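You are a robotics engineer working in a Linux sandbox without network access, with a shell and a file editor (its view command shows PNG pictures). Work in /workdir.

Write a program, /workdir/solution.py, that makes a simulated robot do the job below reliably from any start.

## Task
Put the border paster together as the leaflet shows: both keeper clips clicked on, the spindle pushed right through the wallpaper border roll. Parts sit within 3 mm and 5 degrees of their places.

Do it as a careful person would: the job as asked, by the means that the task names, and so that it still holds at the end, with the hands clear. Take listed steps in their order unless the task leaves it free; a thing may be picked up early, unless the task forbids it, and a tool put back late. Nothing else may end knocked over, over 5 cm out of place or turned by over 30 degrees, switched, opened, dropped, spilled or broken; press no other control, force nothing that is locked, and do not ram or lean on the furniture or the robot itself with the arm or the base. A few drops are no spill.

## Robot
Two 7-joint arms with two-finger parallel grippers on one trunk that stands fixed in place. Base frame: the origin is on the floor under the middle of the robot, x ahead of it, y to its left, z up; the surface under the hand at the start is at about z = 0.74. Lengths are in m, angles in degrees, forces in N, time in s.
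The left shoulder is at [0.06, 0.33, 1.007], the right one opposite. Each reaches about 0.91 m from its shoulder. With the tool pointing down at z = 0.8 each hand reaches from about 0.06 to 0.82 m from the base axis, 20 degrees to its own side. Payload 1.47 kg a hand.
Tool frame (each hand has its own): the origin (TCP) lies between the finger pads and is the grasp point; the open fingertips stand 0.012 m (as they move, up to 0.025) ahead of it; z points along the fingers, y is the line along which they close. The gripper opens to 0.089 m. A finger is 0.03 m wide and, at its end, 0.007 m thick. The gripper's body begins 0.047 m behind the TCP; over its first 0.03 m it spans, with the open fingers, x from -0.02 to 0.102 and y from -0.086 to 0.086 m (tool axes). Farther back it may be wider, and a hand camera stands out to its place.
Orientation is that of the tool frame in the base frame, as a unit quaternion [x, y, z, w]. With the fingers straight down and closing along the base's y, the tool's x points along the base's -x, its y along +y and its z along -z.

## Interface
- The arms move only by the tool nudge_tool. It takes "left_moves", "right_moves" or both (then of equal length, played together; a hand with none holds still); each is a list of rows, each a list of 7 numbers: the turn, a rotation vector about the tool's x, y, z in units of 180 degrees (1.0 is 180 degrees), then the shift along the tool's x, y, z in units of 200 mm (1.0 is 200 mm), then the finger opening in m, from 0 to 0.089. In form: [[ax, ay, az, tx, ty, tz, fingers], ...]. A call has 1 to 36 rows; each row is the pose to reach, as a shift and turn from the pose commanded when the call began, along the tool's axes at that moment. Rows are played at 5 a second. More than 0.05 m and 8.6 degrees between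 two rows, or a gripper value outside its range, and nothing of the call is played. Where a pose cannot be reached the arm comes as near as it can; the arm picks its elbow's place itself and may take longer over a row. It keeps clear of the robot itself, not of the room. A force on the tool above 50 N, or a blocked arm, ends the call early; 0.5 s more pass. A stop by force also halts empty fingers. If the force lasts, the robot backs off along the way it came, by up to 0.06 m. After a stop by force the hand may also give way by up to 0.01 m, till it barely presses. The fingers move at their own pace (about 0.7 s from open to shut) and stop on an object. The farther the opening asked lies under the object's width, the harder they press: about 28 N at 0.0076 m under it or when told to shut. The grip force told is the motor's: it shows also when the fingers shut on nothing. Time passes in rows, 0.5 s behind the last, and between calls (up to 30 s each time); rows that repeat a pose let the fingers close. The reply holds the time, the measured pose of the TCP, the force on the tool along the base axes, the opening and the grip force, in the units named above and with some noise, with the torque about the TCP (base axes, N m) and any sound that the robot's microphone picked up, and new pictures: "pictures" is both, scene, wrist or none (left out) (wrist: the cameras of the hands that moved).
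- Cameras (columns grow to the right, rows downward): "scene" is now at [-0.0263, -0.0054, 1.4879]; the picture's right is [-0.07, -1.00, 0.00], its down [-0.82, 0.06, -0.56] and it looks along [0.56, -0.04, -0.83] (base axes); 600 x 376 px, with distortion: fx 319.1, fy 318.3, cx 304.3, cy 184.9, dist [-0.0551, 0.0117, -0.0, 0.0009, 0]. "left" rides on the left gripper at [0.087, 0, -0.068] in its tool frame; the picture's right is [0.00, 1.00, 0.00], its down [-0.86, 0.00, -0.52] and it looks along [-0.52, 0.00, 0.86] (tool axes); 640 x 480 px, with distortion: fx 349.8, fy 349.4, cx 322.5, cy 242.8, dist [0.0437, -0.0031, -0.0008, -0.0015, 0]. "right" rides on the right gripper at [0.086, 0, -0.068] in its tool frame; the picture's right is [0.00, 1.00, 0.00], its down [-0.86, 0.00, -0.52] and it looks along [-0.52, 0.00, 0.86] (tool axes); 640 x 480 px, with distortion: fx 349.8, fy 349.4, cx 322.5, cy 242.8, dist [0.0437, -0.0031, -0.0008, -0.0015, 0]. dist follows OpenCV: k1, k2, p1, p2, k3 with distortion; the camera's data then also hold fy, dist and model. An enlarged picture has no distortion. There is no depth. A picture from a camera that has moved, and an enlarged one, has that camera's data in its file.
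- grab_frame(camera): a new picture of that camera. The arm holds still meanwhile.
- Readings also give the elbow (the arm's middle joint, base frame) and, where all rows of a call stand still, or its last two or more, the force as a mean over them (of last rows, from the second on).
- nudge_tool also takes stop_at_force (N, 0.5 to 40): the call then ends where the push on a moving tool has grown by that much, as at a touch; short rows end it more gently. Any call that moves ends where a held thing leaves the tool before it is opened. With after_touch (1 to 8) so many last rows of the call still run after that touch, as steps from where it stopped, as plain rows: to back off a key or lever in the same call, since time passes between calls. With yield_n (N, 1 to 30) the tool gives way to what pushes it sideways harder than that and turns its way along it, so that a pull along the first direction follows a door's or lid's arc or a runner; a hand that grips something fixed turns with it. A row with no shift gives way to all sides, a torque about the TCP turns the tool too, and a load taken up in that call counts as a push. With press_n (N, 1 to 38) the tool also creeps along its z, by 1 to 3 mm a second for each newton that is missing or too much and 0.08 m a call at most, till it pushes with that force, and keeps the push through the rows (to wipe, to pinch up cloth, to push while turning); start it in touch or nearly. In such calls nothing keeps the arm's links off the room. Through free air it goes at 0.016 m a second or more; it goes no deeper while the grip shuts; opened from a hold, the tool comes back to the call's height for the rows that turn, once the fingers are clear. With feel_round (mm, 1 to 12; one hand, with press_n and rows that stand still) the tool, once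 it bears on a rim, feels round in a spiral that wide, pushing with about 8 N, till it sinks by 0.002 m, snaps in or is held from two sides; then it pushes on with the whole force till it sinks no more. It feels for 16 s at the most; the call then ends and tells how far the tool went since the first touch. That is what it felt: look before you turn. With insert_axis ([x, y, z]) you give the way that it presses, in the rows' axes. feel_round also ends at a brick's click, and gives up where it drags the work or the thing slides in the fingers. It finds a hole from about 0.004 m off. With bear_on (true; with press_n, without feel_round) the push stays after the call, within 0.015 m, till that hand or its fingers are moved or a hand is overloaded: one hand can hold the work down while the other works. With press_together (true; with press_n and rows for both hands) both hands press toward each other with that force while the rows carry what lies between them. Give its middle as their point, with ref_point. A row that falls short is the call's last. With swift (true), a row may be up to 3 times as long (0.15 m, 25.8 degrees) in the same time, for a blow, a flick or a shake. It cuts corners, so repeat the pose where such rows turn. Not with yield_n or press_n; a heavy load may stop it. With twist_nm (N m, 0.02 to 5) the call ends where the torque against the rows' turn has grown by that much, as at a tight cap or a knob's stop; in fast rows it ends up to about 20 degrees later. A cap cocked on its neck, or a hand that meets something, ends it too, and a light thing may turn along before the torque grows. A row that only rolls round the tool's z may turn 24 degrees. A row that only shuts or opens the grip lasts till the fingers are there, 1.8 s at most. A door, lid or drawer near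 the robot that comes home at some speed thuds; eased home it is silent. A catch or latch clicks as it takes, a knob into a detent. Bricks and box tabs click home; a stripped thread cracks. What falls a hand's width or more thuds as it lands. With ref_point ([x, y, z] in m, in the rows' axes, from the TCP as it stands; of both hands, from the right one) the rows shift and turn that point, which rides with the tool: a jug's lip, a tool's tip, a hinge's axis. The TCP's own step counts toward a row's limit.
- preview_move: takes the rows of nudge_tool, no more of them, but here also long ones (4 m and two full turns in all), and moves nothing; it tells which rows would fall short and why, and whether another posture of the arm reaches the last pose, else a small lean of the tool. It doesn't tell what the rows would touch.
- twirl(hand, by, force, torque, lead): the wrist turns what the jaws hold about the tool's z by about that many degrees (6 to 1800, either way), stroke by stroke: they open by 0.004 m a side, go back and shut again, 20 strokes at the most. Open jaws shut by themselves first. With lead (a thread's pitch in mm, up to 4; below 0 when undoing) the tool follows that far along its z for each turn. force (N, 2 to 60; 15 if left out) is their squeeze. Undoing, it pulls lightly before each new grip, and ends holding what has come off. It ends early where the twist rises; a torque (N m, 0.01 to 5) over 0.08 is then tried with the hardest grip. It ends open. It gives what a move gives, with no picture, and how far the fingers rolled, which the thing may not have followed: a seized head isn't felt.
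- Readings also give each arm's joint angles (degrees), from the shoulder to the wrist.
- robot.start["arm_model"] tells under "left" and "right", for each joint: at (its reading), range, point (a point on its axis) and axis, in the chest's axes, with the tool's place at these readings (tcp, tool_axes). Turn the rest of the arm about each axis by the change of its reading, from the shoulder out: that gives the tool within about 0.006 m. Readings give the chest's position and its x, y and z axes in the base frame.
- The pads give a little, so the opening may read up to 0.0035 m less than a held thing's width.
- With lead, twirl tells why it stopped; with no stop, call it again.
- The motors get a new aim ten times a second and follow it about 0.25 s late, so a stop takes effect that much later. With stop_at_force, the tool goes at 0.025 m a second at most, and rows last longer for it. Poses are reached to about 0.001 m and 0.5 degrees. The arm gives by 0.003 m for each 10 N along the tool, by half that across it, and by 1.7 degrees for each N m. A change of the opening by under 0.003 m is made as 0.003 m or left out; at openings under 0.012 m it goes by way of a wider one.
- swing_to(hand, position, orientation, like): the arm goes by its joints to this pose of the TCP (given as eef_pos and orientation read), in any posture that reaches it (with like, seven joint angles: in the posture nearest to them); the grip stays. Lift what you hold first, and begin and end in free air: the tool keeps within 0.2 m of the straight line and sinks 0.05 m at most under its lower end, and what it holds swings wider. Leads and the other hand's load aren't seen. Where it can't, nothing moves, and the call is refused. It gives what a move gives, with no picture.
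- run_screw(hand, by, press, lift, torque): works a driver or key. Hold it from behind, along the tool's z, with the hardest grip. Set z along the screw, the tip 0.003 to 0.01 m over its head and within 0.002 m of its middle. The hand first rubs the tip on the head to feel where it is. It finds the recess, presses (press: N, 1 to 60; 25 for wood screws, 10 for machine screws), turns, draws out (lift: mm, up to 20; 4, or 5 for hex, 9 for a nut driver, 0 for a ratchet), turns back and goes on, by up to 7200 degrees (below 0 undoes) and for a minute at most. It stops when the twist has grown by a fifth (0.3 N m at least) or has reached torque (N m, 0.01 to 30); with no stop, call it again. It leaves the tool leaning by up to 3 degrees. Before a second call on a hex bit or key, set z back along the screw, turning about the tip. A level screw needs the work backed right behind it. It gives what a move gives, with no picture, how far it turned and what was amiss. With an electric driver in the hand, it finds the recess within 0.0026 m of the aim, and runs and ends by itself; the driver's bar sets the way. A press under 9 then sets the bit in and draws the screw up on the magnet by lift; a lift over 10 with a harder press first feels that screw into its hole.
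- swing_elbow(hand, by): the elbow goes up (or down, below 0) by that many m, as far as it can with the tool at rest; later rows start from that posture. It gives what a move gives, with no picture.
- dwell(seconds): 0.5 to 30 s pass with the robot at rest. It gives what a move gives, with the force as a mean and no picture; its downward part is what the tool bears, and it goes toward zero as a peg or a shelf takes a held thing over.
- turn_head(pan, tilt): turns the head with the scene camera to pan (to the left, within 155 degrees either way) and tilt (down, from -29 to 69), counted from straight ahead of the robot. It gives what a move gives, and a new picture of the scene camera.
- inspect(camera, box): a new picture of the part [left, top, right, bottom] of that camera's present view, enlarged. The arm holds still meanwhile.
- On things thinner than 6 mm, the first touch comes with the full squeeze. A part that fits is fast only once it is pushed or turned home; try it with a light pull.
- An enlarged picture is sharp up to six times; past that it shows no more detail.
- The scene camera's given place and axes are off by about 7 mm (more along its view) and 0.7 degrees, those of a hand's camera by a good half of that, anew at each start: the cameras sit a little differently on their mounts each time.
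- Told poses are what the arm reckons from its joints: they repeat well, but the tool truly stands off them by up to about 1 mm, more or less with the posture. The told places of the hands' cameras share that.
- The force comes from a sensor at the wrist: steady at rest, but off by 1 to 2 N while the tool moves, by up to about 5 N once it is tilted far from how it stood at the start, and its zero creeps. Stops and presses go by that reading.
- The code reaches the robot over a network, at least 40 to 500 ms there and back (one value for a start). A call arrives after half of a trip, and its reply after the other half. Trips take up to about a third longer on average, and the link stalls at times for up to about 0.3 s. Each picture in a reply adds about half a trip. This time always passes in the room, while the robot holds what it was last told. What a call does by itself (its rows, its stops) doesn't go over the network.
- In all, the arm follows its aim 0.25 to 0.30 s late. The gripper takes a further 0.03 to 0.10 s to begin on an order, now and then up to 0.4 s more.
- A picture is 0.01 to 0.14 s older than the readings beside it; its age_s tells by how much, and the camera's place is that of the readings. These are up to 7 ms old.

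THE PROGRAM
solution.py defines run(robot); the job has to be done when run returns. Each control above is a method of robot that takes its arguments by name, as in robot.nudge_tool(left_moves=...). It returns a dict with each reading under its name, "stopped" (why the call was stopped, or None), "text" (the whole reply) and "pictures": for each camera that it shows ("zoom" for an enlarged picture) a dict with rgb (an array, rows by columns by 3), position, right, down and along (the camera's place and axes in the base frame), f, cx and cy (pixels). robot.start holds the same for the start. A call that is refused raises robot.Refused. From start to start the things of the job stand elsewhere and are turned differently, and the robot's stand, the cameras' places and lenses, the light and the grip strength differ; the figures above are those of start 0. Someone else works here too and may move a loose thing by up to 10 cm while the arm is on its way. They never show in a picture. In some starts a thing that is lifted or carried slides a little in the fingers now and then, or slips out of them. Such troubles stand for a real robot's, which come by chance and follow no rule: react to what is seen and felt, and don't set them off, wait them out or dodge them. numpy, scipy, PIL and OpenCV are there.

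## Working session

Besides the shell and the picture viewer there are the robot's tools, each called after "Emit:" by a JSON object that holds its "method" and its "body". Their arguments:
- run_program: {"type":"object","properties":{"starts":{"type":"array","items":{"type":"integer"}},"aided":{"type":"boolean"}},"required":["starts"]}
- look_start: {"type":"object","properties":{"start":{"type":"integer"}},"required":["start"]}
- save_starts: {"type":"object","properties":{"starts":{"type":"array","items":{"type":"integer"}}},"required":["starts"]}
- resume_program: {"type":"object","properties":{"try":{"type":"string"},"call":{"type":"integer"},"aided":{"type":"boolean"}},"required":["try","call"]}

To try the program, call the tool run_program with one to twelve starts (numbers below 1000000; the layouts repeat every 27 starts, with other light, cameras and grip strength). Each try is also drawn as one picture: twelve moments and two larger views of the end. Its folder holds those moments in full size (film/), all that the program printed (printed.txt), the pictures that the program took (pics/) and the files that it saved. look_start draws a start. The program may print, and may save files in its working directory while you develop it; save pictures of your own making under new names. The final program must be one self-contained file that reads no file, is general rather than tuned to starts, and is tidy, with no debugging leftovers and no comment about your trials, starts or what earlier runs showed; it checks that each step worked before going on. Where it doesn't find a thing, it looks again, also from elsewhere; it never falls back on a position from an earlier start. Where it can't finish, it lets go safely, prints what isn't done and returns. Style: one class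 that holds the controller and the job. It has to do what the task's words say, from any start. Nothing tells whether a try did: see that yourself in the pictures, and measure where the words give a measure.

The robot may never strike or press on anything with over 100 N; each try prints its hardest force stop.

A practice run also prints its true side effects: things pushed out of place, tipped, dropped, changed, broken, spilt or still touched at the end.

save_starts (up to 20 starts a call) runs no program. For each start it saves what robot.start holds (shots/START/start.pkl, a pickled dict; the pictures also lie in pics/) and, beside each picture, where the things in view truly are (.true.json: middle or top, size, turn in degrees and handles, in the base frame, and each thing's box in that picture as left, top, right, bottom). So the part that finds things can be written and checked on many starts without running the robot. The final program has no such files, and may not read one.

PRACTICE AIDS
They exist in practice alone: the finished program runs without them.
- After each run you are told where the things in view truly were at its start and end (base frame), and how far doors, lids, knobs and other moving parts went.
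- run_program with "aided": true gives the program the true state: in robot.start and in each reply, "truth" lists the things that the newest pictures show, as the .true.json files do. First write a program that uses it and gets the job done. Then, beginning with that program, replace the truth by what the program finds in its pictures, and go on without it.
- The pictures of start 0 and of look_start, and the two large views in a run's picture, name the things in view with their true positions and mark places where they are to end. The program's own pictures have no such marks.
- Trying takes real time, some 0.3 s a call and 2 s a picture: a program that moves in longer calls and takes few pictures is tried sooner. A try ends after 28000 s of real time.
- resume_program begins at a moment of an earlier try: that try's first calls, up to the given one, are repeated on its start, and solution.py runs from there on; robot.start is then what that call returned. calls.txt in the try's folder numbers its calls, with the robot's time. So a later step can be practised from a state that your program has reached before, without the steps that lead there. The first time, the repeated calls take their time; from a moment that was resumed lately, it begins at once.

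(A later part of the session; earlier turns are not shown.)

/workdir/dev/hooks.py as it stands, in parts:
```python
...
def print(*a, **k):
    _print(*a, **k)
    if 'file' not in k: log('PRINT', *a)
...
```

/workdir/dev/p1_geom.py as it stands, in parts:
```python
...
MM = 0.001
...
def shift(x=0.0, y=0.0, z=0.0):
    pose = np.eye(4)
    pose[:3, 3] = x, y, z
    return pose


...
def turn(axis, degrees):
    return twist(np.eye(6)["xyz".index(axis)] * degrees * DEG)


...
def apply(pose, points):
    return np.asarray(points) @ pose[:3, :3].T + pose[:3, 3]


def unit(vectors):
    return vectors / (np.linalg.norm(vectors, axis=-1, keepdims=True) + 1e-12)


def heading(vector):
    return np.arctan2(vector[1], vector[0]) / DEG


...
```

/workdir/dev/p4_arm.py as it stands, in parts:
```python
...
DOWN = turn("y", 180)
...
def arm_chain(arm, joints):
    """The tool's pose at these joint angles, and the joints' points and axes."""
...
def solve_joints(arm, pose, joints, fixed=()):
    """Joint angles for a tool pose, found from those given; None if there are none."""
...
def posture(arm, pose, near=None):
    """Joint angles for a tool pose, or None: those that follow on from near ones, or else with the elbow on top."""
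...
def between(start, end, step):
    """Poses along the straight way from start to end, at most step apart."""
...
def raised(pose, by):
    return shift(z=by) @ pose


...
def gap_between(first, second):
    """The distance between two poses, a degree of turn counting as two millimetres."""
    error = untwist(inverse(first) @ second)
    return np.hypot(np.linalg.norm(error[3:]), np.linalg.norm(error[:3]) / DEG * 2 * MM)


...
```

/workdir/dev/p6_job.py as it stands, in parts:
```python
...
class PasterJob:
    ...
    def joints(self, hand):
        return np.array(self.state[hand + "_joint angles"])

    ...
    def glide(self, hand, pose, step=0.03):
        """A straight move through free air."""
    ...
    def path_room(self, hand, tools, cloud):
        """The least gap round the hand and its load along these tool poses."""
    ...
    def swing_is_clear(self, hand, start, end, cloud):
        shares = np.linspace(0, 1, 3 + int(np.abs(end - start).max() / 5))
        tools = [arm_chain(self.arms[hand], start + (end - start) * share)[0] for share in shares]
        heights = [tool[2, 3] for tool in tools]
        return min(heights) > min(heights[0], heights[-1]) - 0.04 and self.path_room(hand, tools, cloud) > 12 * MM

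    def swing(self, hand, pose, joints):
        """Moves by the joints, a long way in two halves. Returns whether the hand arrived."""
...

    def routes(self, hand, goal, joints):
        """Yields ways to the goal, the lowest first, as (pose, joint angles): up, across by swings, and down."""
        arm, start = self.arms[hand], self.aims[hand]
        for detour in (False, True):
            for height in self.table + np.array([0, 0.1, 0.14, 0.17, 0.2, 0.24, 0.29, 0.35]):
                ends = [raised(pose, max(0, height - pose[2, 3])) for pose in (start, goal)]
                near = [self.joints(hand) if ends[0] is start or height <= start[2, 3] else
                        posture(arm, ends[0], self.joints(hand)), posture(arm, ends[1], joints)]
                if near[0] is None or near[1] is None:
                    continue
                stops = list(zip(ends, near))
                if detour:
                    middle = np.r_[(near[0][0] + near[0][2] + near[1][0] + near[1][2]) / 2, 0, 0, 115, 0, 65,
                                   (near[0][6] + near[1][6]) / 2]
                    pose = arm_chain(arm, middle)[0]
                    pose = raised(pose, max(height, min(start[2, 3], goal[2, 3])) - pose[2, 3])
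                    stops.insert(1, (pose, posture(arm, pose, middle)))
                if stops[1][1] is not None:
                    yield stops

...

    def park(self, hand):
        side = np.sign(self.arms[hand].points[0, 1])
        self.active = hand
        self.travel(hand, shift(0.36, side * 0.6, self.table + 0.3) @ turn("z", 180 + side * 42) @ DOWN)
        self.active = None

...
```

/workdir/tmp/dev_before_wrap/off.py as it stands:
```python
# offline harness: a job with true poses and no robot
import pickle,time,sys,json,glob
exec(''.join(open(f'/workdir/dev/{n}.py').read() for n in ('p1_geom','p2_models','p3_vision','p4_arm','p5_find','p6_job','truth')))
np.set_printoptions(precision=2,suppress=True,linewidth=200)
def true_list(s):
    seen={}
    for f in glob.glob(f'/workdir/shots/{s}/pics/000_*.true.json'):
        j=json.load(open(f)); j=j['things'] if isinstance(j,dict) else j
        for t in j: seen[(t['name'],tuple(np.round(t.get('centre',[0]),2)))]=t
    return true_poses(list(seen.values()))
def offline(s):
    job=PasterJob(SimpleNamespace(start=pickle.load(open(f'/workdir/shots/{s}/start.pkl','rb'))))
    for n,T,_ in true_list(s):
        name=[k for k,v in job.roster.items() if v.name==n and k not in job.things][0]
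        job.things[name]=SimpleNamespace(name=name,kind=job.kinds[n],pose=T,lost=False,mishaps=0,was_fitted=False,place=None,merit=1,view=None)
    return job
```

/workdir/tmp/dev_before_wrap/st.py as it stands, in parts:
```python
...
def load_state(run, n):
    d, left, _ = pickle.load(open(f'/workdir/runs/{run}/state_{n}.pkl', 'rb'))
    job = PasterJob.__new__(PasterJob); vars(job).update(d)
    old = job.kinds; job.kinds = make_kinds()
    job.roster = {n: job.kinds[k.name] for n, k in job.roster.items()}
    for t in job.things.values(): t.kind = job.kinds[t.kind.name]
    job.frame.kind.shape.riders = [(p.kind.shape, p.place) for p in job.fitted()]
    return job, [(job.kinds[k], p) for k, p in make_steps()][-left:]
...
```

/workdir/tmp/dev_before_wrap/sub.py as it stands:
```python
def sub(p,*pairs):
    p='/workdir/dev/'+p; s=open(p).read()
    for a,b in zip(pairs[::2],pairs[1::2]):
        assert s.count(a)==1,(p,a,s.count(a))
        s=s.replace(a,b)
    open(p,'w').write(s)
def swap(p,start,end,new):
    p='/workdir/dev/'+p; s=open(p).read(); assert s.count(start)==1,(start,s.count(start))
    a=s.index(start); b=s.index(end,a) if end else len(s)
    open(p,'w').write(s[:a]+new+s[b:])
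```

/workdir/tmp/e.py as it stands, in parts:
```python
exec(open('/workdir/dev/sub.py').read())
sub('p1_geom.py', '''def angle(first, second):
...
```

```bash
cd /workdir && sed -n 520,1006p dev/p6_job.py
```

```text
        """Whether a hand could bring such a part to its place, with the frame where it stands."""
        goals, way = self.goals_in_frame(kind, place)
        cloud = self.cloud([thing.name for thing in self.loose() if thing.kind is kind])
        return bool(goals) and any(self.best_stance(hand, goals, way, grip, pinch, PUT_GAPS, cloud)
                                   for cost, pinch, grip in grips(kind, goals[0][1]) if cost < 5 for hand in HANDS)

    def is_in_frame(self, thing):
        spot = apply(inverse(self.frame.pose), thing.pose[:3, 3])[:2]
        return bool(np.all(np.abs(spot) < self.frame.kind.shape.bounds[0, 1, :2]))

    def on_worktop(self, points):
        return (points[:, :2] @ self.worktop[:, :2].T + self.worktop[:, 2]).max() < 0

    def free_poses(self, thing, lie):
        """Poses to set a thing down in, the handiest first: in the rest's notches, then on open spots of the table."""
        shape, poses = thing.kind.shape, []
        if REST_AXLE_Z * MM in thing.kind.axle_heights and "rest" in self.things:
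            cloud = cKDTree(self.cloud([thing.name, "rest"]))
            for y, yaw in itertools.product(REST_NOTCHES, (0, 180)):
                pose = self.things["rest"].pose @ shift(0, y * MM, REST_AXLE_Z * MM) @ turn("z", yaw)
                pose = pose @ shift(x=8 * MM * (thing.name == "spindle"))
                if cloud.query(apply(pose, shape.skin[::5]))[0].min() > 6 * MM:
                    poses.append(pose)
        cloud, spots = cKDTree(self.cloud([thing.name])[:, :2]), []
        xs, ys = np.arange(-0.24, 0.2, 0.03), np.arange(-0.48, 0.49, 0.03)
        for x, y, yaw in itertools.product(xs, ys, range(0, 360, 90)):
            pose = shift(x, y) @ shift(*self.frame.pose[:2, 3]) @ turn("z", heading(self.frame.pose[:, 0]) + yaw) @ lie
            if self.on_worktop(apply(pose, shape.bounds[0] + np.sign(shape.bounds[0]) * 0.015)):
                room = cloud.query(apply(pose, shape.skin[::len(shape.skin) // 30])[:, :2])[0].min()
                reach = min(abs(np.linalg.norm((pose[:3, 3] - arm.points[0])[:2]) - 0.45) for arm in self.arms.values())
                if room > 0.025:
                    distance = np.linalg.norm((pose - thing.pose)[:2, 3])
                    spots.append((max(0, 0.085 - room) * 5 + reach + distance / 2, pose))
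        for _, pose in sorted(spots, key=lambda spot: spot[0]):
            if len(poses) < 24 and all(gap_between(pose, other) > 0.08 for other in poses):
                poses.append(pose)
        return poses

    def helpful_pose(self, thing, lie, helps):
        """A pose to set a thing down in, such that helps() holds afterwards; or None."""
        start, poses = thing.pose, self.free_poses(thing, lie)
        if not poses:
            return None
        picks = list(itertools.islice(self.picks(thing, alike(thing.kind, poses[0]), may_be_rough=True), 400))
        for pose in poses:
            if self.plan(thing, alike(thing.kind, pose), self.way_up, picks):
                thing.pose = pose
                is_helpful = helps()
                thing.pose = start
                if is_helpful:
                    return pose
        return None

    # ------------------------------------------------------------ handling

    def take(self, name, planner):
        """Grips a thing by the plan that the planner makes from a close look. Returns that plan."""
        plan, hand = planner(self.things[name]), None
        for looks in range(4):
            if plan is None:
                raise RuntimeError(f"found no way to take the {name}")
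            if plan.hand == hand and gap_between(backed(plan.pick.tool, 0.07), self.aims[hand]) < 0.03:
                break
            hand = plan.hand
            self.travel(hand, backed(plan.pick.tool, 0.07), plan.pick.joints)
            self.set_opening(hand, plan.pinch.width + plan.pick.gap)
            if looks < 3:
                self.observe(self.look(hand), name)
                if self.things[name].lost:
                    raise RuntimeError(f"the {name} is not where it was seen")
                plan = planner(self.things[name])
        self.openings[hand] = min(plan.pinch.width + plan.pick.gap, WIDE_OPEN)
        self.glide(hand, backed(plan.pick.tool, 0.055))
        if self.feel_to(hand, plan.pick.tool) < 4 * MM:
            if self.close_on(hand, plan.pinch):
                grip = inverse(self.tool(hand)) @ plan.pick.pose
                plan.grip = at(plan.grip, [grip[0, 3], plan.grip[1, 3], grip[2, 3]])
                self.held = plan
                return plan
            self.set_opening(hand, plan.pinch.width + plan.pick.gap)
        self.glide(hand, backed(plan.pick.tool, 0.07))
        self.lose(self.things[name])
        raise RuntimeError(f"the fingers missed the {name}")

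    def lift(self):
        """Lifts the held part clear. One that is gripped amiss or is caught is let go."""
        held, thing, planned = self.held, self.things[self.held.name], self.held.grip
        self.measure_held()
        offset, held.grip = np.linalg.norm((held.grip @ inverse(planned))[:3, 3]), planned
        if (held.is_astray or offset > 6 * MM) and held.pinch.axis is not None and thing.mishaps < 2:
            self.let_go(held.pick.gap)
            self.lose(thing)
            raise RuntimeError(f"the {held.name} was gripped amiss")
        if self.feel_to(held.hand, raised(self.aims[held.hand], 0.03), step=5 * MM, force=10) > 8 * MM:
            self.barred.append((held.hand, held.pick.tool))
            self.feel_to(held.hand, held.pick.tool)
            self.let_go(held.pick.gap)
            raise RuntimeError(f"the {held.name} is caught")

    def let_go(self, gap):
        held, self.held = self.held, None
        self.things[held.name].pose = self.tool(held.hand) @ held.grip
        self.set_opening(held.hand, held.pinch.width + gap)
        self.glide(held.hand, backed(self.aims[held.hand], 0.02), 0.01)
        self.glide(held.hand, backed(self.aims[held.hand], 0.04))

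    def measure_held(self):
        """Measures how the part lies in the fingers. Returns the picture."""
        held, thing = self.held, self.things[self.held.name]
        view = self.look(held.hand)
        fit = fit_held(view, thing.kind, held.grip, self.others(held.name))
        grip, held.is_astray = inverse(view.tool) @ fit.pose, fit.share < 0.5 and fit.count > 60
        # Little of the spindle shows, so the grip as it was taken holds unless it has plainly slid.
        knob = shift(*held.pinch.point)
        if held.name != "spindle" or gap_between(grip @ knob, held.grip @ knob) > 4.5 * MM:
            thing.pose, held.grip = view.tool @ grip, grip
        return view

    def measure_frame(self, view):
        """Measures the frame in the picture that shows the part too, so that the camera's errors cancel."""
        fit = settle([view], self.frame.kind, self.frame.pose, self.table, self.others("frame"))
        if fit.share > 0.4 and fit.count > 150:
            self.move_frame_to(fit.pose)
        elif fit.count > 300:
            self.frame.lost = True
            raise RuntimeError("the frame is not where it was seen")

    def set_down(self, pose, joints):
        """Sets the held thing down softly at a pose on the table or the rest."""
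        held = self.held
        self.travel(held.hand, raised(pose, 0.055) @ inverse(held.grip), joints)
        self.measure_held()
        short = self.feel_to(held.hand, *(raised(pose, up) @ inverse(held.grip) for up in (0.04, -0.002)), force=4)
        self.let_go(PUT_GAPS[0])
        if short > 8 * MM or held.is_astray or held.pinch.axis is None:
            self.lose(self.things[held.name])

    def set_aside(self, thing, pose):
        def planner(part):
            goals = alike(part.kind, pose)
            return self.plan(part, goals, self.way_up, self.picks(part, goals, may_be_rough=True))

        plan = self.take(thing.name, planner)
        self.lift()
        self.set_down(plan.put.pose, plan.put.joints)
        self.observe(self.look(plan.hand), thing.name)

    def held_at(self, place, up=0.0, out=0.0):
        """The tool pose that holds the part at its place in the frame, or off it."""
        return self.frame.pose @ shift(x=out, z=up) @ place @ inverse(self.held.grip)

    def is_at(self, kind, pose, place, distance, degrees):
        error = untwist(inverse(self.frame.pose @ place) @ pose)
        return np.linalg.norm(error[3:]) < distance and np.linalg.norm(error[int(kind.round):3]) < degrees * DEG

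    def hover(self, plan, out=0.0):
        """Carries the part high over the frame and measures both there. Returns its height over its place."""
        thing = self.things[plan.name]
        high = max(thing.kind.lead + 0.012, 0.115 - apply(plan.place, thing.kind.shape.corners)[:, 2].min())
        self.travel(plan.hand, self.held_at(plan.place, high, out), plan.put.joints)
        self.measure_frame(self.measure_held())
        self.unloaded = self.force(plan.hand)
        boxes = hand_boxes(plan.pinch.width + plan.put.gap, plan.pinch.width)
        if self.room(self.held_at(plan.place), boxes, self.cloud()) < -2 * MM or (plan.is_astray and thing.mishaps < 2):
            raise RuntimeError(f"the {plan.name} has slid in the fingers")
        return high

    def lag(self, hand):
        """The level shift that makes up for how far the arm stands beside its aim."""
        return shift(*np.clip((self.aims[hand] - self.tool(hand))[:2, 3], -2 * MM, 2 * MM))

    def lower_in(self, plan):
        """Lowers the held part into its place in the frame; a clip is pressed on till it snaps."""
        hand, thing = plan.hand, self.things[plan.name]
        lead, is_clip, high = thing.kind.lead, thing.kind.name == "clip", self.hover(plan)
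        if high > lead + 0.03:
            self.feel_to(hand, *(self.held_at(plan.place, up) for up in (high - 0.01, lead + 0.012)), step=5 * MM)
            self.measure_frame(self.measure_held())
        offsets = ((0, 0), (0, 0), (0.7, 0), (-0.7, 0), (0, 1.2), (0, -1.2), (1.4, 0), (-1.4, 0))
        for attempt, (x, y) in enumerate(offsets):
            place = shift(x * MM, y * MM) @ plan.place
            if self.feel_to(hand, *(self.held_at(place, lead + up) for up in (0.008, 0.003)), step=3 * MM) > 8 * MM:
                break
            way = [self.lag(hand) @ self.held_at(place, up) for up in (lead + 0.0025, 0.002 if is_clip else -0.0015)]
            self.feel_to(hand, *way, step=(1.5 if is_clip else 3) * MM, force=14 if is_clip else 6)
            if (attempt or not is_clip) and (self.tool(hand) - self.held_at(place))[2, 3] > 5 * MM:
                self.feel_round(hand, 8)
            is_low = (self.tool(hand) - self.held_at(place))[2, 3] < 6 * MM
            if is_clip:
                has_snapped = is_low and self.press_till_snap(hand)
                self.ease(hand)
                if has_snapped:
                    return None
            self.measure_frame(self.measure_held())
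            # Heights are hard to see from so near, the bright rod's most of all; the part is checked again once let go.
            slack = {"rod": 5.5, "clip": 2.5}.get(thing.kind.name, 3.5) * MM
            is_home = self.is_at(thing.kind, thing.pose, plan.place, slack, 4)
            if is_home and not is_clip:
                return None
            self.play(hand, between(self.aims[hand], raised(self.aims[hand], 0.005), 1 * MM))
            if is_home and self.force(hand)[2] - self.unloaded[2] < -5:
                return self.ease(hand)
            if is_home:
                # A clip looks alike on both faces, but only snaps one way up.
                self.feel_to(hand, self.held_at(plan.place, 0.001))
                plan.grip = plan.grip @ FACES[3]
                self.let_go(plan.put.gap)
                raise RuntimeError(f"the {plan.name} is upside down")
            self.feel_to(hand, self.held_at(plan.place, lead + 0.012), force=10)
            self.measure_frame(self.measure_held())
        raise RuntimeError(f"the {plan.name} does not go into its place")

    def push_through(self, plan):
        """Pushes the held spindle through both walls and the roll, giving way to what presses it from aside."""
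        hand, thing = plan.hand, self.things[plan.name]
        high = self.hover(plan, SPINDLE_RUN)
        self.feel_to(hand, self.held_at(plan.place, high - 0.01, SPINDLE_RUN), self.held_at(plan.place, 0, SPINDLE_RUN),
                     step=5 * MM)
        self.measure_frame(self.measure_held())
        knob, self.unloaded, out, give = shift(x=0.095), self.force(hand), SPINDLE_RUN, np.zeros(3)
        steer, reached = np.zeros(2), SPINDLE_RUN
        for aside in ((0, 0), (0, 0), (1.3, 0), (-1.3, 0), (2.6, 0), (-2.6, 0), (0, 1), (0, -1),
                      (0, 0), (0.7, 0), (-0.7, 0)):
            pitch, yaw = steer + np.array(aside) * (1 if reached == SPINDLE_RUN else 0.4)
            swivel = knob @ turn("y", pitch) @ turn("z", yaw) @ inverse(knob)
            place = shift(*plan.place[:3, 3]) @ swivel @ at(plan.place, 0)
            for goal in [goal for goal in (0.15, 0.1, 0.05, 0.03, 0.01, -0.001) if goal < out - 0.001]:
                way = [self.held_at(shift(*give) @ place, 0, far) for far in (out, goal)]
                short, out = self.feel_to(hand, *way, step=3 * MM, force=7), goal
                give += (self.force(hand) - self.unloaded) @ self.frame.pose[:3, :3] * [0, 0.12 * MM, 0.25 * MM]
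                if short > 4 * MM:
                    break
            self.measure_frame(self.measure_held())
            out = (inverse(self.frame.pose @ plan.place) @ thing.pose)[0, 3]
            # A spindle that twice stops just short of home has its knob against the wall.
            if out < 1.5 * MM or max(out, reached) < 4.5 * MM:
                return
            if out < reached - 0.02 or out < 4.5 * MM:
                steer, reached = np.array([pitch, yaw]), out
            out, give = min(out + 0.01, SPINDLE_RUN), give * [0, 0, 0.5]
            self.feel_to(hand, self.held_at(shift(*give) @ place, 0, out), force=10)
        self.feel_to(hand, self.held_at(place, 0, SPINDLE_RUN), force=10)
        raise RuntimeError("the spindle does not go through")

    def is_seen_at(self, thing, place, views):
        """Whether pictures show a part at this place in the frame. In doubt it is looked at from other sides too."""
        for bearing in (120, -120, None):
            if views:
                self.measure_frame(views[-1])
                pose, others = self.frame.pose @ place, self.others(thing.name)
                fit = fit_edges(views, thing.kind.shape, pose, [3 * DEG] * 3 + [2 * MM] * 3, 3 * MM, screens_of(others))
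                if (fit.share > 0.74 - 0.04 * len(views) and colour_share(views, thing.kind, pose, others) > 0.3
                        and self.is_at(thing.kind, fit.pose, place, 3 * MM, 5)):
                    return True
            view = bearing and self.look_at((self.frame.pose @ place)[:3, 3], bearing, 60, 0.24)
            views = views + [view] if view else views
        return False

    def check_fitted(self, thing):
        if not self.is_seen_at(thing, thing.place, [self.look(self.active)]):
            self.set_place(thing, None)
            self.lose(thing)
            raise RuntimeError(f"the {thing.name} did not stay at its place")

    def fit_part(self, thing, place):
        plan = self.take(thing.name, lambda thing: self.plan_fitting(thing, place))
        self.lift()
        (self.push_through if thing.name == "spindle" else self.lower_in)(plan)
        self.set_place(thing, plan.place)
        self.let_go(plan.put.gap)

    # ------------------------------------------------------------ making room

    def can_be_righted(self, thing):
        """Whether a tumbled part could be set upright on the spot."""
        lie = shift(*thing.pose[:2, 3]) @ laid(thing.kind, FACES[0], self.table + TUMBLE_DROP)
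        return self.plan(thing, [(0, lie @ turn("z", yaw)) for yaw in range(0, 360, 45)], self.way_up)

    def clear_way(self, thing, place):
        """Moves the part, or one that hems it in, so that it can be fitted. Returns whether that was possible."""
        floor = self.table + TUMBLE_DROP * is_tumbled(thing)
        options = [(thing, resting(thing.kind, floor)[0], lambda: self.plan_fitting(thing, place))]
        if not next(self.picks(thing), None):
            options += [(other, resting(other.kind, self.table)[0], lambda: next(self.picks(thing), None))
                        for other in self.loose() if other.kind.pinches and other.name not in ("frame", thing.name)
                        and np.linalg.norm((other.pose - thing.pose)[:2, 3]) < 0.2
                        and next(self.picks(thing, but=[other.name]), None)]
        # What cannot be set upright at once goes by way of another face, or first comes out into the open as it lies.
        if is_tumbled(thing):
            lies = [laid(thing.kind, face, floor) for face in (FACES[2:3] if thing.name == "wiper" else FACES[1:])]
            options += [(thing, lie, lambda: self.can_be_righted(thing)) for lie in lies[:2]]
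            options += [(thing, lie, lambda: True) for lie in lies[::-1]]
        for moved, lie, helps in options:
            pose = self.helpful_pose(moved, lie, helps)
            if pose is not None:
                self.set_aside(moved, pose)
                return True
        return False

    def plan_handover(self, thing):
        """A plan for one hand to hold a part up by an end, with the other hand's grip on its other end; or None."""
        def offset(grip):
            """How far along the part a square grip lies."""
            return inverse(grip)[0, 3] * (abs(grip[0, 0]) > 0.99)

        for giver, taker in (HANDS, HANDS[::-1]):
            meeting = meeting_pose(thing.pose, -np.sign(self.arms[taker].points[0, 1]), self.table + 0.22)
            picks = [pick for pick in self.picks(thing) if pick.hand == giver and abs(offset(pick.grip)) > 0.025]
            plan = self.plan(thing, [(0, meeting)], lambda tool: [tool], picks)
            for _, pinch, grip in grips(thing.kind, meeting) if plan else ():
                is_other_end = offset(grip) * offset(plan.grip) < 0 and abs(offset(grip) - offset(plan.grip)) > 0.07
                if pinch.axis == 1 and is_other_end:
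                    tool = meeting @ inverse(grip)
                    if self.stance(taker, [tool, tool @ shift(z=-0.09)], pinch, PICK_GAPS, np.zeros((0, 3))):
                        plan.next = SimpleNamespace(hand=taker, name=thing.name, pinch=pinch, grip=grip)
                        return plan
        return None

    def hand_over(self, thing):
        """Sets a wiper that lies on its side upright, which takes both hands. Returns whether that was done."""
        if thing.name != "wiper" or not is_tumbled(thing) or not self.plan_handover(thing):
            return False
        first = self.take(thing.name, self.plan_handover)
        second, cloud = first.next, self.cloud()
        spots = self.free_poses(thing, resting(thing.kind, self.table)[0])
        stances = (self.best_stance(second.hand, alike(thing.kind, pose), self.way_up, second.grip, second.pinch,
                                    PUT_GAPS, cloud) for pose in spots)
        second.pick = next(filter(None, stances), None)
        if second.pick is None:
            raise RuntimeError(f"found no spot for the {thing.name}")
        self.lift()
        self.travel(first.hand, first.put.tool, first.put.joints)
        self.measure_held()
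        tool, self.active = thing.pose @ inverse(second.grip), None
        self.travel(second.hand, tool @ shift(z=-0.09))
        self.set_opening(second.hand, second.pinch.width + PICK_GAPS[0])
        has_hold = self.feel_to(second.hand, tool) < 4 * MM and self.close_on(second.hand, second.pinch)
        self.held, self.active = (second, first.hand) if has_hold else (first, second.hand)
        self.set_opening(self.active, 0.045)
        self.glide(self.active, self.aims[self.active] @ shift(z=-0.09), 0.02)
        if not has_hold:
            raise RuntimeError(f"the other hand missed the {thing.name}")
        self.set_down(second.pick.pose, second.pick.joints)
        return True

    def plan_drag(self, pinch, path):
        """A hand and grip to drag the frame along a path given in its own axes, or None."""
        poses = [self.frame.pose @ step for step in path]
        cloud = self.cloud([name for name, thing in self.things.items() if thing.place is not None or name == "frame"])
        choices = [grip for _, choice, grip in grips(self.frame.kind, poses[0]) if choice is pinch]
        for grip, hand in itertools.product(choices[:6], HANDS):
            tools = [pose @ inverse(grip) for pose in poses]
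            pick = self.stance(hand, self.way_up(tools[0]), pinch, PICK_GAPS[1:], self.cloud(["frame"]))
            joints, boxes = pick and pick.joints, hand_boxes(0.03, pinch.width)
            for tool in tools + self.way_up(tools[-1]):
                if leeway(self.arms[hand], joints) < 10 or self.room(tool, boxes, cloud) < 5 * MM:
                    break
                joints = solve_joints(self.arms[hand], tool, joints)
            else:
                pick.pose = poses[0]
                return SimpleNamespace(hand=hand, name="frame", pinch=pinch, grip=grip, pick=pick)
        return None

    def choose_drag(self, steps):
        """The shortest drag after which the places of these steps can all be got at."""
        start = self.frame.pose
        cloud = self.cloud([name for name, thing in self.things.items() if thing.place is not None or name == "frame"])
        cloud = cloud[np.linalg.norm(cloud[:, :2] - start[:2, 3], axis=1) < 0.4][::2]
        body = np.array([[(-92, -1, -10), (92, 106, 115)]]) * MM
        pinches = [pinch for pinch in self.frame.kind.pinches if self.plan_drag(pinch, [np.eye(4)])]
        for pinch, path in itertools.islice(drags(pinches), 1000):
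            if self.on_worktop(apply(start @ path[-1], self.frame.kind.shape.corners)) and all(
                    room_in(body, apply(inverse(start @ step), cloud)) > 0.01 for step in path[::-1]):
                self.move_frame_to(start @ path[-1])
                is_helpful = all(self.has_access(kind, place) for kind, place in steps[::-1])
                self.move_frame_to(start)
                if is_helpful and self.plan_drag(pinch, path):
                    return pinch, path
        raise RuntimeError("found no better spot for the frame")

    def drag_frame(self, steps):
        pinch, path = self.choose_drag(steps)
        plan = self.take("frame", lambda frame: self.plan_drag(pinch, path))
        tools = [self.frame.pose @ step @ inverse(plan.grip) for step in path]
        self.play(plan.hand, [pose for a, b in zip(tools, tools[1:]) for pose in between(a, b, 3 * MM)])
        self.move_frame_to(self.tool(plan.hand) @ plan.grip)
        self.let_go(plan.pick.gap)
        self.observe(self.look(plan.hand), "frame")

    # ------------------------------------------------------------ the steps

    def advance(self, steps):
        """Does one thing toward the first of the steps. Returns whether that step is done."""
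        kind, place = steps[0]
        if not self.search("frame"):
            raise RuntimeError("the frame is nowhere to be seen")
        for thing in self.fitted():
            if np.allclose(thing.place[:3, 3], place[:3, 3]):
                self.check_fitted(thing)
                return True
        # A part that was lost over its place may have dropped right into it.
        for thing in self.loose():
            is_over_place = np.linalg.norm((thing.pose - self.frame.pose @ place)[:2, 3]) < 0.02
            if thing.kind is kind and thing.lost and is_over_place and self.is_seen_at(thing, place, []):
                self.note(thing.name, self.frame.pose @ place, thing.view)
                if kind.name != "clip" or thing.was_fitted:
                    self.set_place(thing, place)
                    return True
        names = [name for name, sort in self.roster.items()
                 if sort is kind and (name not in self.things or self.things[name].place is None)]
        if not any([self.search(name) for name in names]):
            raise RuntimeError(f"the {kind.name} is nowhere to be seen")
        # The frame is moved only when that is needed, and before the loose roll lies in it.
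        ahead = steps[:2] if kind.name == "roll" else steps[:1]
        if not all(self.has_access(*step) for step in ahead):
            self.drag_frame(ahead)
            return False
        parts = [thing for thing in self.loose() if thing.kind is kind and not thing.lost]
        parts = [thing for thing in parts if self.is_in_frame(thing)] or parts
        plans = [plan for plan in (self.plan_fitting(thing, place) for thing in parts if not is_tumbled(thing)) if plan]
        if plans:
            self.fit_part(self.things[min(plans, key=lambda plan: plan.cost).name], place)
        elif not any(self.hand_over(thing) or self.clear_way(thing, place) for thing in parts):
            for thing in parts:
                thing.lost = True
            raise RuntimeError(f"found no way to take the {kind.name}")
        return False

    def put_back(self):
        """Returns what the hand holds to where it was taken from. What sticks fast is let go where it is."""
        held = self.held
        if held is None:
            return
        if held.name != "frame" and self.feel_to(held.hand, raised(self.aims[held.hand], 0.03), force=8) < 5 * MM:
            self.set_down(held.pick.pose, held.pick.joints)
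        else:
            self.ease(held.hand)
            self.let_go(PUT_GAPS[-1])

    def attempt(self, action, *arguments):
        """Runs an action. Returns its result, or None after a setback."""
        try:
            return action(*arguments) or False
        except (RuntimeError, ValueError, cv2.error, self.robot.Refused) as setback:
            print(f"Setback: {setback}.")
            return None

    def prepare(self):
        if "frame" not in self.things:
            self.find_frame()
        for hand in HANDS[::-1]:
            if self.mounts[hand] is CAMERA_MOUNT and self.search("frame"):
                self.calibrate(hand)
        self.survey()
        return True

    def work(self, steps):
        """Does the steps in their order. Returns those that are left."""
        tries = 0
        while steps and tries < 14:
            tries += 1
            outcome = None if self.attempt(self.put_back) is None else self.attempt(self.advance, steps)
            if outcome:
                steps, tries = steps[1:], 0
            elif outcome is None:
                # Whatever went wrong may have shifted the frame, so it is looked at anew.
                self.frame.lost = True
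        return steps

    def run(self):
        steps = [(self.kinds[name], place) for name, place in make_steps()]
        if any(self.attempt(self.prepare) for _ in range(3)):
            # The wiper and the rod only lie in their slots, so they are checked once more at the end.
            steps = self.work(steps) or self.work([step for step in steps if step[0].name in ("wiper", "rod")])
        self.finish(steps)

    def finish(self, steps):
        """Frees the hands and tells how things stand."""
        if self.attempt(self.put_back) is None and self.held:
            self.attempt(self.let_go, PUT_GAPS[0])
        if self.active:
            self.attempt(self.park, self.active)
        print("Not done: " + ", ".join(kind.name for kind, _ in steps) if steps else "The paster is put together.")


def run(robot):
    PasterJob(robot).run()
```

```bash
cd /workdir && cat dev/sub.py dev/st.py dev/build.sh dev/lg.sh && cat dev/hooks.py | head -150 && cat dev/dry.py
```

```text
def sub(p,*pairs):
    p='/workdir/dev/'+p; s=open(p).read()
    for a,b in zip(pairs[::2],pairs[1::2]):
        assert s.count(a)==1,(p,a,s.count(a))
        s=s.replace(a,b)
    open(p,'w').write(s)
def swap(p,start,end,new):
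    p='/workdir/dev/'+p; s=open(p).read(); assert s.count(start)==1,(start,s.count(start))
    a=s.index(start); b=s.index(end,a) if end else len(s)
    open(p,'w').write(s[:a]+new+s[b:])
# load a saved state into a job without robot
exec(open('/workdir/dev/lib.py').read()); exec(open('/workdir/dev/p6_job.py').read())
def load_state(run, n):
    d, left, _ = pickle.load(open(f'/workdir/runs/{run}/state_{n}.pkl', 'rb'))
    job = PasterJob.__new__(PasterJob); vars(job).update(d)
    old = job.kinds; job.kinds = make_kinds()
    job.roster = {n: job.kinds[k.name] for n, k in job.roster.items()}
    for t in job.things.values(): t.kind = job.kinds[t.kind.name]
    job.frame.kind.shape.riders = [(p.kind.shape, p.place) for p in job.fitted()]
    return job, [(job.kinds[k], p) for k, p in make_steps()][-left:]
def plan_picture(job, out='/workdir/tmp/v.png', extra=(), s=900):
    im = np.full((int(0.95 * s), int(1.4 * s), 3), 255, np.uint8)
    px = lambda p: np.c_[(0.7 - p[:, 1]) * s, (1.0 - p[:, 0]) * s]
    for t in list(job.things.values()) + list(extra):
        for so in t.kind.shape.solids: cv2.polylines(im, [cv2.convexHull(px(apply(t.pose, so)).astype(np.int32))], True, (0, 0, 255) if t.lost else (0, 0, 0), 1)
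        cv2.putText(im, t.name, tuple(px(t.pose[None, :3, 3])[0].astype(int).tolist()), 0, 0.4, (200, 0, 0))
    for a in job.arms.values(): cv2.circle(im, tuple(px(a.points[:1])[0].astype(int).tolist()), 6, (0, 150, 0), -1)
    g = np.array([(x, y) for x in np.arange(0, 1, .02) for y in np.arange(-.7, .7, .02)])
    for p in g:
        if job.worktop is not None and job.on_worktop(p[None]): cv2.circle(im, tuple(px(p[None])[0].astype(int).tolist()), 1, (180, 180, 180), -1)
    cv2.imwrite(out, im)
#!/bin/bash
# build.sh [dev [extra]]
cd /workdir/dev
cat p1_geom.py p2_models.py p3_vision.py p4_arm.py p5_find.py p6_job.py > ../solution.py
if [ "$1" = dev ]; then cat truth.py hooks.py >> ../solution.py; [ -n "$2" ] && cat "$2" >> ../solution.py; fi
python3 -m py_compile ../solution.py && wc -l ../solution.py
#!/bin/bash
# lg.sh RUN [from-pattern [lines]] : log, shortened
f=/workdir/runs/$1/log.txt
if [ -n "$2" ]; then grep -m1 -A${3:-40} -- "$2" $f | cut -c1-190; else grep -E "PRINT|TRUTH|TUMBLED|DROP|ASIDE|DRAG|drag|SEARCH|END|REFUSED|Error|stop stopped" $f | cut -c1-170; fi


# ================= development hooks =================
import pickle, time, traceback
def angle(first, second): return np.arccos(np.clip(unit(first) @ unit(second), -1, 1)) / DEG
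np.set_printoptions(precision=2, suppress=True, linewidth=220)
LOG = open('log.txt', 'w'); VIEWS = []; JOB = None
def log(*a):
    print(f"[{JOB.state['time']:.0f}]" if JOB else '', *a, file=LOG, flush=True)
def err6(A, B):
    e = untwist(inverse(A) @ B); return np.r_[e[3:] / MM, e[:3] / DEG].round(1).tolist()
class Spy:
    def __init__(s, robot): s.r = robot; s.start = robot.start; s.Refused = robot.Refused; s.n = 0; s.truth = robot.start.get('truth'); s.snap = True
    def __getattr__(s, name):
        def call(**k):
            try: r = getattr(s.r, name)(**k)
            except s.r.Refused as e: log('   REFUSED', name, str(e)[:60], k.get('hand'), np.round(k.get('position', 0), 2), np.round(k.get('like', 0)), 'from', np.round(JOB.joints(k.get('hand', 'left')))); raise
            s.n += 1
            if r.get('truth'): s.truth = r['truth']
            h = k.get('hand') or ('left' if 'left_moves' in k else 'right')
            if r.get('stopped') and 'as much as was asked' not in r['stopped'] and 'feel_round' not in k: log(f'   #{s.n} stop', r['stopped'][:90], r[h + '_contact_force'])
            for l in r['text'].split('\n'):
                if 'sound' in l or 'heard' in l or 'microphone' in l: log(f'   #{s.n}', l[:120])
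            return r
        return call
def wrap(name, before=None, after=None):
    f = getattr(PasterJob, name)
    def g(self, *a, **k):
        if before: before(self, *a, **k)
        r = f(self, *a, **k)
        if after: after(self, r, *a, **k)
        return r
    setattr(PasterJob, name, g)
def a_look(self, v, hand, *a, **k):
    v.n = self.robot.n
    VIEWS.append(dict(n=v.n, hand=hand, pose=v.pose, tool=v.tool, doubt=v.doubt, tint=v.tint, g=self.opening(hand), table=self.table, truth=self.robot.truth, held=self.held and (self.held.name, self.held.grip.copy()),
                      before={n: (t.kind.name, t.pose.copy(), t.lost, t.place is not None) for n, t in self.things.items()}))
def note(self):
    if VIEWS: VIEWS[-1]['after'] = {n: (t.kind.name, t.pose.copy(), t.lost, t.place is not None) for n, t in self.things.items()}
wrap('look', after=a_look)
def terr(self, t):
    tr = self.robot.truth
    if not tr: return ''
    c = [T for n, T, _ in true_poses(tr if isinstance(tr, list) else tr['things']) if n == t.kind.name]
    if not c: return '?'
    T = min(c, key=lambda T: np.linalg.norm((T - t.pose)[:3, 3])); return ((t.pose - T)[:3, 3] / MM).round().astype(int).tolist()
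def b_dis(s, views, names, earlier=()): s.known = {n: t for n, t in s.things.items() if not t.lost}
def a_dis(s, r, views, names, earlier=()):
    note(s); new = [f"{n}{terr(s, t)}" for n, t in s.things.items() if not t.lost and s.known.get(n) is not t]
    un = [n for n in s.unfound() if n in names and n not in ('pot', 'leaflet')]
    if new: log(f'  #{s.robot.n} discover', 'new', *new, 'unfound', un)
wrap('discover', before=b_dis, after=a_dis)
def a_obs(s, r, v, wanted=None, earlier=()):
    b = VIEWS[-1]['before']
    moved = [f"{n}{np.linalg.norm((b[n][1] - t.pose)[:3, 3]) * 1000:.0f}" for n, t in s.things.items() if n in b and np.linalg.norm((b[n][1] - t.pose)[:3, 3]) > 0.004]
    e = terr(s, s.things[wanted]) if wanted in s.things else ''
    if moved or e == '?' or (e and max(map(abs, e)) > 1): log(f'  #{v.n} observe', wanted, e, 'moved', *moved)
wrap('observe', after=a_obs)
wrap('calibrate', after=lambda s, r, h: log('mount', h, err6(CAMERA_MOUNT, s.mounts[h]), 'table', round(s.table, 4), 'frame', s.frame.pose[:3, 3] / MM, round(heading(s.frame.pose[:, 0]), 2), terr(s, s.frame)))
wrap('fit_part', before=lambda s, t, p: log('STEP', t.name, f'#{s.robot.n}'))
wrap('set_aside', before=lambda s, t, p: log('ASIDE', t.name, f'#{s.robot.n}', (p[:3, 3] / MM).round(), round(heading(p[:, 0]))))
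wrap('choose_drag', after=lambda s, r, st: log('DRAG', f'#{s.robot.n}', r[0].point / MM, err6(np.eye(4), r[1][-1])))
wrap('drag_frame', after=lambda s, r, st: log('  dragged', s.frame.pose[:3, 3] / MM, round(heading(s.frame.pose[:, 0]), 2), terr(s, s.frame)))
wrap('search', before=lambda s, n: n in s.unfound() and log('SEARCH', n, f'#{s.robot.n}'))
def a_take(s, p, *a):
    z = p.pick.tool[:3, 2]; log(f'  took {p.hand} cost {getattr(p, "cost", 0):.1f} tilt {angle(z, np.array([0, 0, -1.])):.0f} gaps {p.pick.gap*1000:.0f}/{p.put.gap*1000 if hasattr(p, "put") else 0:.0f} g {s.opening(p.hand)*1000:.1f} F {s.state[p.hand+"_grip_force"]} q {p.pick.joints.round().astype(int).tolist()}')
wrap('take', after=a_take)
def lag(s, hand): return ((s.tool(hand) - s.aims[hand])[:3, 3] @ s.frame.pose[:3, :3] / MM).round(1).tolist()
def a_round(s, r, hand, force): log(f'   #{s.robot.n} ROUND', [l[-32:] for l in s.state['text'].split('\n') if 'first touch' in l], (s.state['stopped'] or '')[30:80])
wrap('feel_round', after=a_round)
wrap('press_till_snap', after=lambda s, r, h: log(f'   #{s.robot.n} press', r, s.state[h + '_contact_force'], 'lag', lag(s, h)))
wrap('ease', after=lambda s, r, h: log(f'   #{s.robot.n} eased', s.state[h + '_contact_force']))
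_play = PasterJob.play
def play(s, hand, poses, **o):
    r = _play(s, hand, poses, **o)
    if s.held and s.held.name == 'frame': log(f'   #{s.robot.n} dragplay', len(poses), s.state[hand + '_contact_force'], s.state[hand + '_ft_torque'], 'lag', err6(s.aims[hand], s.tool(hand)))
    return r
PasterJob.play = play
def snapshot(s, steps):
    d = {k: v for k, v in vars(s).items() if k not in ('robot', 'state', 'known')}
    d['things'] = {n: SimpleNamespace(**{**vars(t), 'kind': SimpleNamespace(name=t.kind.name), 'view': SimpleNamespace(**{**vars(t.view), 'layers': {}, 'free': None})}) for n, t in s.things.items()}
    d['kinds'] = None; d['roster'] = {n: SimpleNamespace(name=k.name) for n, k in s.roster.items()}
    if SNAP: pickle.dump((d, len(steps), [h for h in HANDS if s.mounts[h] is CAMERA_MOUNT]), open(f'state_{s.robot.n}.pkl', 'wb'))
SNAP = True
wrap('advance', before=lambda s, st: any(np.allclose(t.place[:3, 3], st[0][1][:3, 3]) for t in s.fitted()) or snapshot(s, st))
RESUME = None
def resumed(robot):
    d, n, _ = pickle.load(open(RESUME, 'rb')); job = PasterJob.__new__(PasterJob); vars(job).update(d)
    job.robot, job.state, job.kinds = robot, robot.start, make_kinds()
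    job.roster = {k: job.kinds[v.name] for k, v in job.roster.items()}
    for t in job.things.values(): t.kind = job.kinds[t.kind.name]
    job.frame.kind.shape.riders = [(p.kind.shape, p.place) for p in job.fitted()]
    job.left = [(job.kinds[name], place) for name, place in make_steps()][-n:]
    return job
def a_feel(s, r, hand, *a, **k):
    if s.state['stopped'] or r > 0.002: log(f'   #{s.robot.n} feel', k.get('force', 6), 'stop' if s.state['stopped'] else 'ran', f'short {r * 1000:.1f}', s.state[hand + '_contact_force'])
wrap('feel_to', after=a_feel)
_fh = fit_held
def fit_held(view, kind, grip, things, *a):
    f = _fh(view, kind, grip, things, *a); e = err6(view.tool @ shift(z=0.01), f.pose @ inverse(grip) @ shift(z=0.01))
    JOB.lastheld = f"#{view.n} held {f.share:.2f}/{f.count} slid {[e[0], e[2], e[4]]}"; return f
wrap('measure_held', after=lambda s, r: note(s))
wrap('lift', after=lambda s, r: log('  at lift', s.lastheld))
def b_mf(s, v): s.f0 = s.frame.pose.copy()
def a_mf(s, r, v):
    note(s); h = s.held; e = err6(s.f0, s.frame.pose)
    if h: log(' ', s.lastheld, *(['frame', e] if max(map(abs, e)) > 0.6 else []), 'off', err6(s.frame.pose @ h.place, s.things[h.name].pose) if hasattr(h, 'place') else '', 'lag', lag(s, h.hand))
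wrap('measure_frame', before=b_mf, after=a_mf)
_fe = fit_edges
def fit_edges(*a, **k):
    global LASTFIT
    LASTFIT = _fe(*a, **k); return LASTFIT
wrap('is_seen_at', after=lambda s, r, t, p, v: log(f'  #{s.robot.n}', 'fitted' if r else 'NOTSEEN', f'{LASTFIT.share:.2f}/{LASTFIT.count}', err6(s.frame.pose @ p, LASTFIT.pose), 'true', terr(s, t)))
_ft = find_tumbled
def find_tumbled(views, kind, *a):
    t0 = time.process_time(); f = _ft(views, kind, *a); tr = [(t['centre'], t['yaw'], t.get('tilt')) for n, T, t in true_poses(JOB.robot.truth or []) if n == kind.name]
    log(f'  #{JOB.robot.n} TUMBLED', kind.name, f and f'{f.pose[:3, 3].round(3).tolist()} yaw {heading(f.pose[:, 0]):.0f} tilt {angle(f.pose[:3, 2], np.array([0, 0, 1.])):.0f} slope {f.pose[2, 0]:.2f} {f.share:.2f}/{f.count}', 'true', tr, f'{time.process_time() - t0:.0f}s')
    return f
_print = print
def print(*a, **k):
    _print(*a, **k)
    if 'file' not in k: log('PRINT', *a)
def run(robot):
    global JOB
    JOB = resumed(Spy(robot)) if RESUME else PasterJob(Spy(robot)); t0 = time.process_time()
    try: MAIN(JOB)
    except Exception: log(traceback.format_exc()); _print('CRASH')
    import resource; log('END cpu', round(time.process_time() - t0), 'MB', resource.getrusage(0).ru_maxrss // 1024)
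    pickle.dump([{k: x for k, x in v.items() if k != 'view'} for v in VIEWS], open('views.pkl', 'wb'))
MAIN = lambda job: job.finish(job.work(job.left)) if RESUME else job.run()
def watch(s, v):
    tr = s.robot.truth
    if not tr or v.doubt != SHARP: return
    for n, T, t in true_poses(tr):
        c = [x for x in s.things.values() if x.kind.name == n]
        if len(c) == s.kinds[n].count and n != 'leaflet' and not (s.held and s.things[s.held.name].kind.name == n):
            d = min(np.linalg.norm((x.pose - T)[:3, 3]) for x in c)
            key = (n, tuple((T[:3, 3] * 100).round()))
            if d > 0.012 and key not in SEEN: SEEN.add(key); log(f'  #{v.n} TRUTH', n, f'is {d * 1000:.0f} off, at', t['centre'], t['yaw'], t.get('tilt'))
SEEN = set()
wrap('look', after=lambda s, v, h: watch(s, v))
wrap('close_on', after=lambda s, r, h, p: r or log(f'   #{s.robot.n} CLOSED at {s.opening(h) * 1000:.1f} for {p.least * 1000:.1f}..{p.width * 1000:.1f}', s.state[h + '_grip_force'], s.state[h + '_contact_force']))
wrap('hand_over', after=lambda s, r, t: r and log(f'   #{s.robot.n} HANDED OVER', terr(s, t)))
exec(open('/workdir/dev/off.py').read())
def angle(first, second): return np.arccos(np.clip(unit(first) @ unit(second), -1, 1)) / DEG
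class Dry(PasterJob):
    def search(s,name):
        if name in s.things: s.things[name].lost=False
        return name in s.things
    def _x(s,name):
        if name in s.things: s.things[name].lost=False
    def fit_part(s,t,place):
        p=s.plan_fitting(t,place); s.set_place(t,p.place); s.active=p.hand
        if p.cost>3.5 or t.name in ("spindle","trough"): s.out.append(f"{t.name}:{p.hand[0]}{p.cost:.1f}/{angle(p.pick.tool[:3,2],np.array([0,0,-1.])):.0f}")
    def check_fitted(s,t): pass
    def set_aside(s,t,pose): s.out.append(f"ASIDE({t.name} {((pose-t.pose)[:3,3]*1000).round().astype(int).tolist()})"); t.pose=pose
    def drag_frame(s,steps):
        pinch,path=s.choose_drag(steps); new=s.frame.pose@path[-1]
        s.out.append(f"DRAG({steps[0][0].name} {((new-s.frame.pose)[:2,3]*1000).round().astype(int).tolist()} {heading(path[-1][:,0]):.0f})"); s.move_frame_to(new)
def dry(n):
    job=offline(n); job.__class__=Dry; job.out=[]; t0=time.time()
    if 'leaflet' not in job.things:
        job.out.append('noleaflet')
    job.worktop=ConvexHull(np.vstack([apply(t.pose,t.kind.shape.corners)[:,:2] for t in job.things.values()])).equations
    miss=[k for k in job.unfound() if k not in('pot','leaflet')]
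    steps=[(job.kinds[k],p) for k,p in make_steps()]; tries=0; yaw=heading(job.frame.pose[:,0])
    while steps:
        try:
            tries+=1
            if tries>6: raise RuntimeError('loops')
            if job.advance(steps): steps,tries=steps[1:],0
        except RuntimeError as e:
            job.out.append(f'FAIL[{e}]'); k,p=steps[0]; steps,tries=steps[1:],0
            for t in job.loose():
                if t.kind is k: job.set_place(t,p); break
    print(n,f'yaw{yaw:.0f}',miss or '',*job.out,f'{time.time()-t0:.0f}s',flush=True)
for a in sys.argv[1:]: dry(int(a))
```

```bash
cd /workdir && cat > tmp/e1.py <<'EOF'
exec(open('/workdir/dev/sub.py').read())
swap('p6_job.py','    def routes(self, hand, goal, joints):','    def park(self, hand):','''    def lifted(self, hand, pose, joints, height, cloud):
        """The pose brought up to a height, with its joint angles, or None. Out of reach, it nears the shoulder too."""
        inward, by = unit((self.arms[hand].points[0] - pose[:3, 3]) * [1, 1, 0]), max(0, height - pose[2, 3])
        for slant in (0, 0.5, 1):
            high = shift(*(slant * by * inward)) @ raised(pose, by)
            near = posture(self.arms[hand], high, joints)
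            if near is not None and (not slant or self.path_room(hand, between(pose, high, 0.01), cloud) > 3 * MM):
                return high, near
        return None

    def routes(self, hand, goal, joints, cloud):
        """Yields ways to the goal, the lowest first, as (pose, joint angles): up, across by swings, and down."""
        for detour, level in itertools.product((False, True), (0, 0.1, 0.14, 0.17, 0.2, 0.24, 0.29, 0.35)):
            start, height = (self.aims[hand], self.joints(hand)), self.table + level
            stops = [start if height <= start[0][2, 3] else self.lifted(hand, *start, height, cloud),
                     self.lifted(hand, goal, joints, height, cloud)]
            if all(stops) and detour:
                mean = (stops[0][1] + stops[1][1]) / 2
                middle = np.r_[mean[0] + mean[2], 0, 0, 115, 0, 65, mean[6]]
                pose = arm_chain(self.arms[hand], middle)[0]
                pose = raised(pose, max(height, min(start[0][2, 3], goal[2, 3])) - pose[2, 3])
                stops.insert(1, self.lifted(hand, pose, middle, 0, cloud))
            if all(stops):
                yield stops

    def travel(self, hand, goal, joints=None):
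        """Brings a hand to a pose in free air, clear of all that is known."""
        if self.active not in (None, hand):
            self.park(self.active)
        self.active = hand
        cloud = self.cloud()
        is_near = gap_between(self.aims[hand], goal) < 0.04
        if is_near and self.path_room(hand, between(self.aims[hand], goal, 0.01), cloud) > 0:
            return self.glide(hand, goal)
        for stops in self.routes(hand, goal, joints, cloud):
            if all(self.swing_is_clear(hand, a[1], b[1], cloud) for a, b in zip(stops, stops[1:])):
                if stops[0][0][2, 3] > self.aims[hand][2, 3] + 1 * MM:
                    self.glide(hand, stops[0][0], 0.02)
                if all(self.swing(hand, *stop) for stop in stops[1:]):
                    if stops[-1][0][2, 3] > goal[2, 3] + 1 * MM:
                        self.glide(hand, goal, 0.02)
                    return None
                if gap_between(self.aims[hand], stops[0][0]) > 5 * MM:
                    break
        self.barred.append((hand, goal))
        raise RuntimeError("found no way for the arm")

''')
EOF
cp -r dev tmp/dev_v1 2>/dev/null; python3 tmp/e1.py && dev/build.sh dev && cat > tmp/a.py <<'EOF'
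exec(open('/workdir/dev/st.py').read())
job,steps=load_state('028_start24',78)
hand='right'; arm=job.arms[hand]; aim=job.aims[hand]
cloud=job.cloud()
q=solve_joints(arm,aim,[heading(apply(aim,[0,0,-.24])-arm.points[0])*arm.axes[0,2],15,0,100,0,70,0],(2,))
job.state={'right_opening':0.0267,'right_joint angles':q}
goal=shift(0.36,-0.6,job.table+0.3)@turn("z",180-42)@DOWN
for stops in job.routes(hand,goal,None,cloud):
    print([ (p[:3,3]*1000).round().tolist() for p,_ in stops], all(job.swing_is_clear(hand,a[1],b[1],cloud) for a,b in zip(stops,stops[1:])))
EOF
python3 tmp/a.py
```

```text
2369 ../solution.py
[[719.0, -68.0, 867.0], [360.0, -600.0, 1040.0]] False
[[719.0, -68.0, 867.0], [360.0, -600.0, 1040.0]] False
[[719.0, -68.0, 880.0], [360.0, -600.0, 1040.0]] False
[[700.0, -76.0, 910.0], [360.0, -600.0, 1040.0]] True
[[686.0, -81.0, 940.0], [360.0, -600.0, 1040.0]] True
[[667.0, -89.0, 980.0], [360.0, -600.0, 1040.0]] True
[[644.0, -98.0, 1030.0], [360.0, -600.0, 1040.0]] True
[[616.0, -109.0, 1090.0], [360.0, -600.0, 1090.0]] True
[[719.0, -68.0, 867.0], [524.0, -413.0, 867.0], [360.0, -600.0, 1040.0]] False
[[719.0, -68.0, 867.0], [524.0, -413.0, 867.0], [360.0, -600.0, 1040.0]] False
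[[719.0, -68.0, 880.0], [524.0, -413.0, 880.0], [360.0, -600.0, 1040.0]] False
[[700.0, -76.0, 910.0], [524.0, -413.0, 910.0], [360.0, -600.0, 1040.0]] True
[[686.0, -81.0, 940.0], [524.0, -413.0, 940.0], [360.0, -600.0, 1040.0]] True
[[667.0, -89.0, 980.0], [524.0, -413.0, 980.0], [360.0, -600.0, 1040.0]] True
[[644.0, -98.0, 1030.0], [524.0, -413.0, 1030.0], [360.0, -600.0, 1040.0]] True
[[616.0, -109.0, 1090.0], [524.0, -413.0, 1090.0], [360.0, -600.0, 1090.0]] True
```

Emit:
{"method": "save_starts", "body": {"starts": [24]}}

```text
shots/24: start.pkl, pics/000_scene.true.json, pics/000_right.true.json, pics/000_left.true.json
```

```bash
cd /workdir && timeout 500 python3 dev/dry.py 24 2>&1 | tail -5; dev/build.sh dev
```

```text
24 yaw91  noleaflet trough:r2.8/15 DRAG(wiper [-48, -64] 0) FAIL[found no way to take the wiper] FAIL[found no way to take the rod] DRAG(roll [13, -7] 15) spindle:l2.9/0 29s
2369 ../solution.py
```

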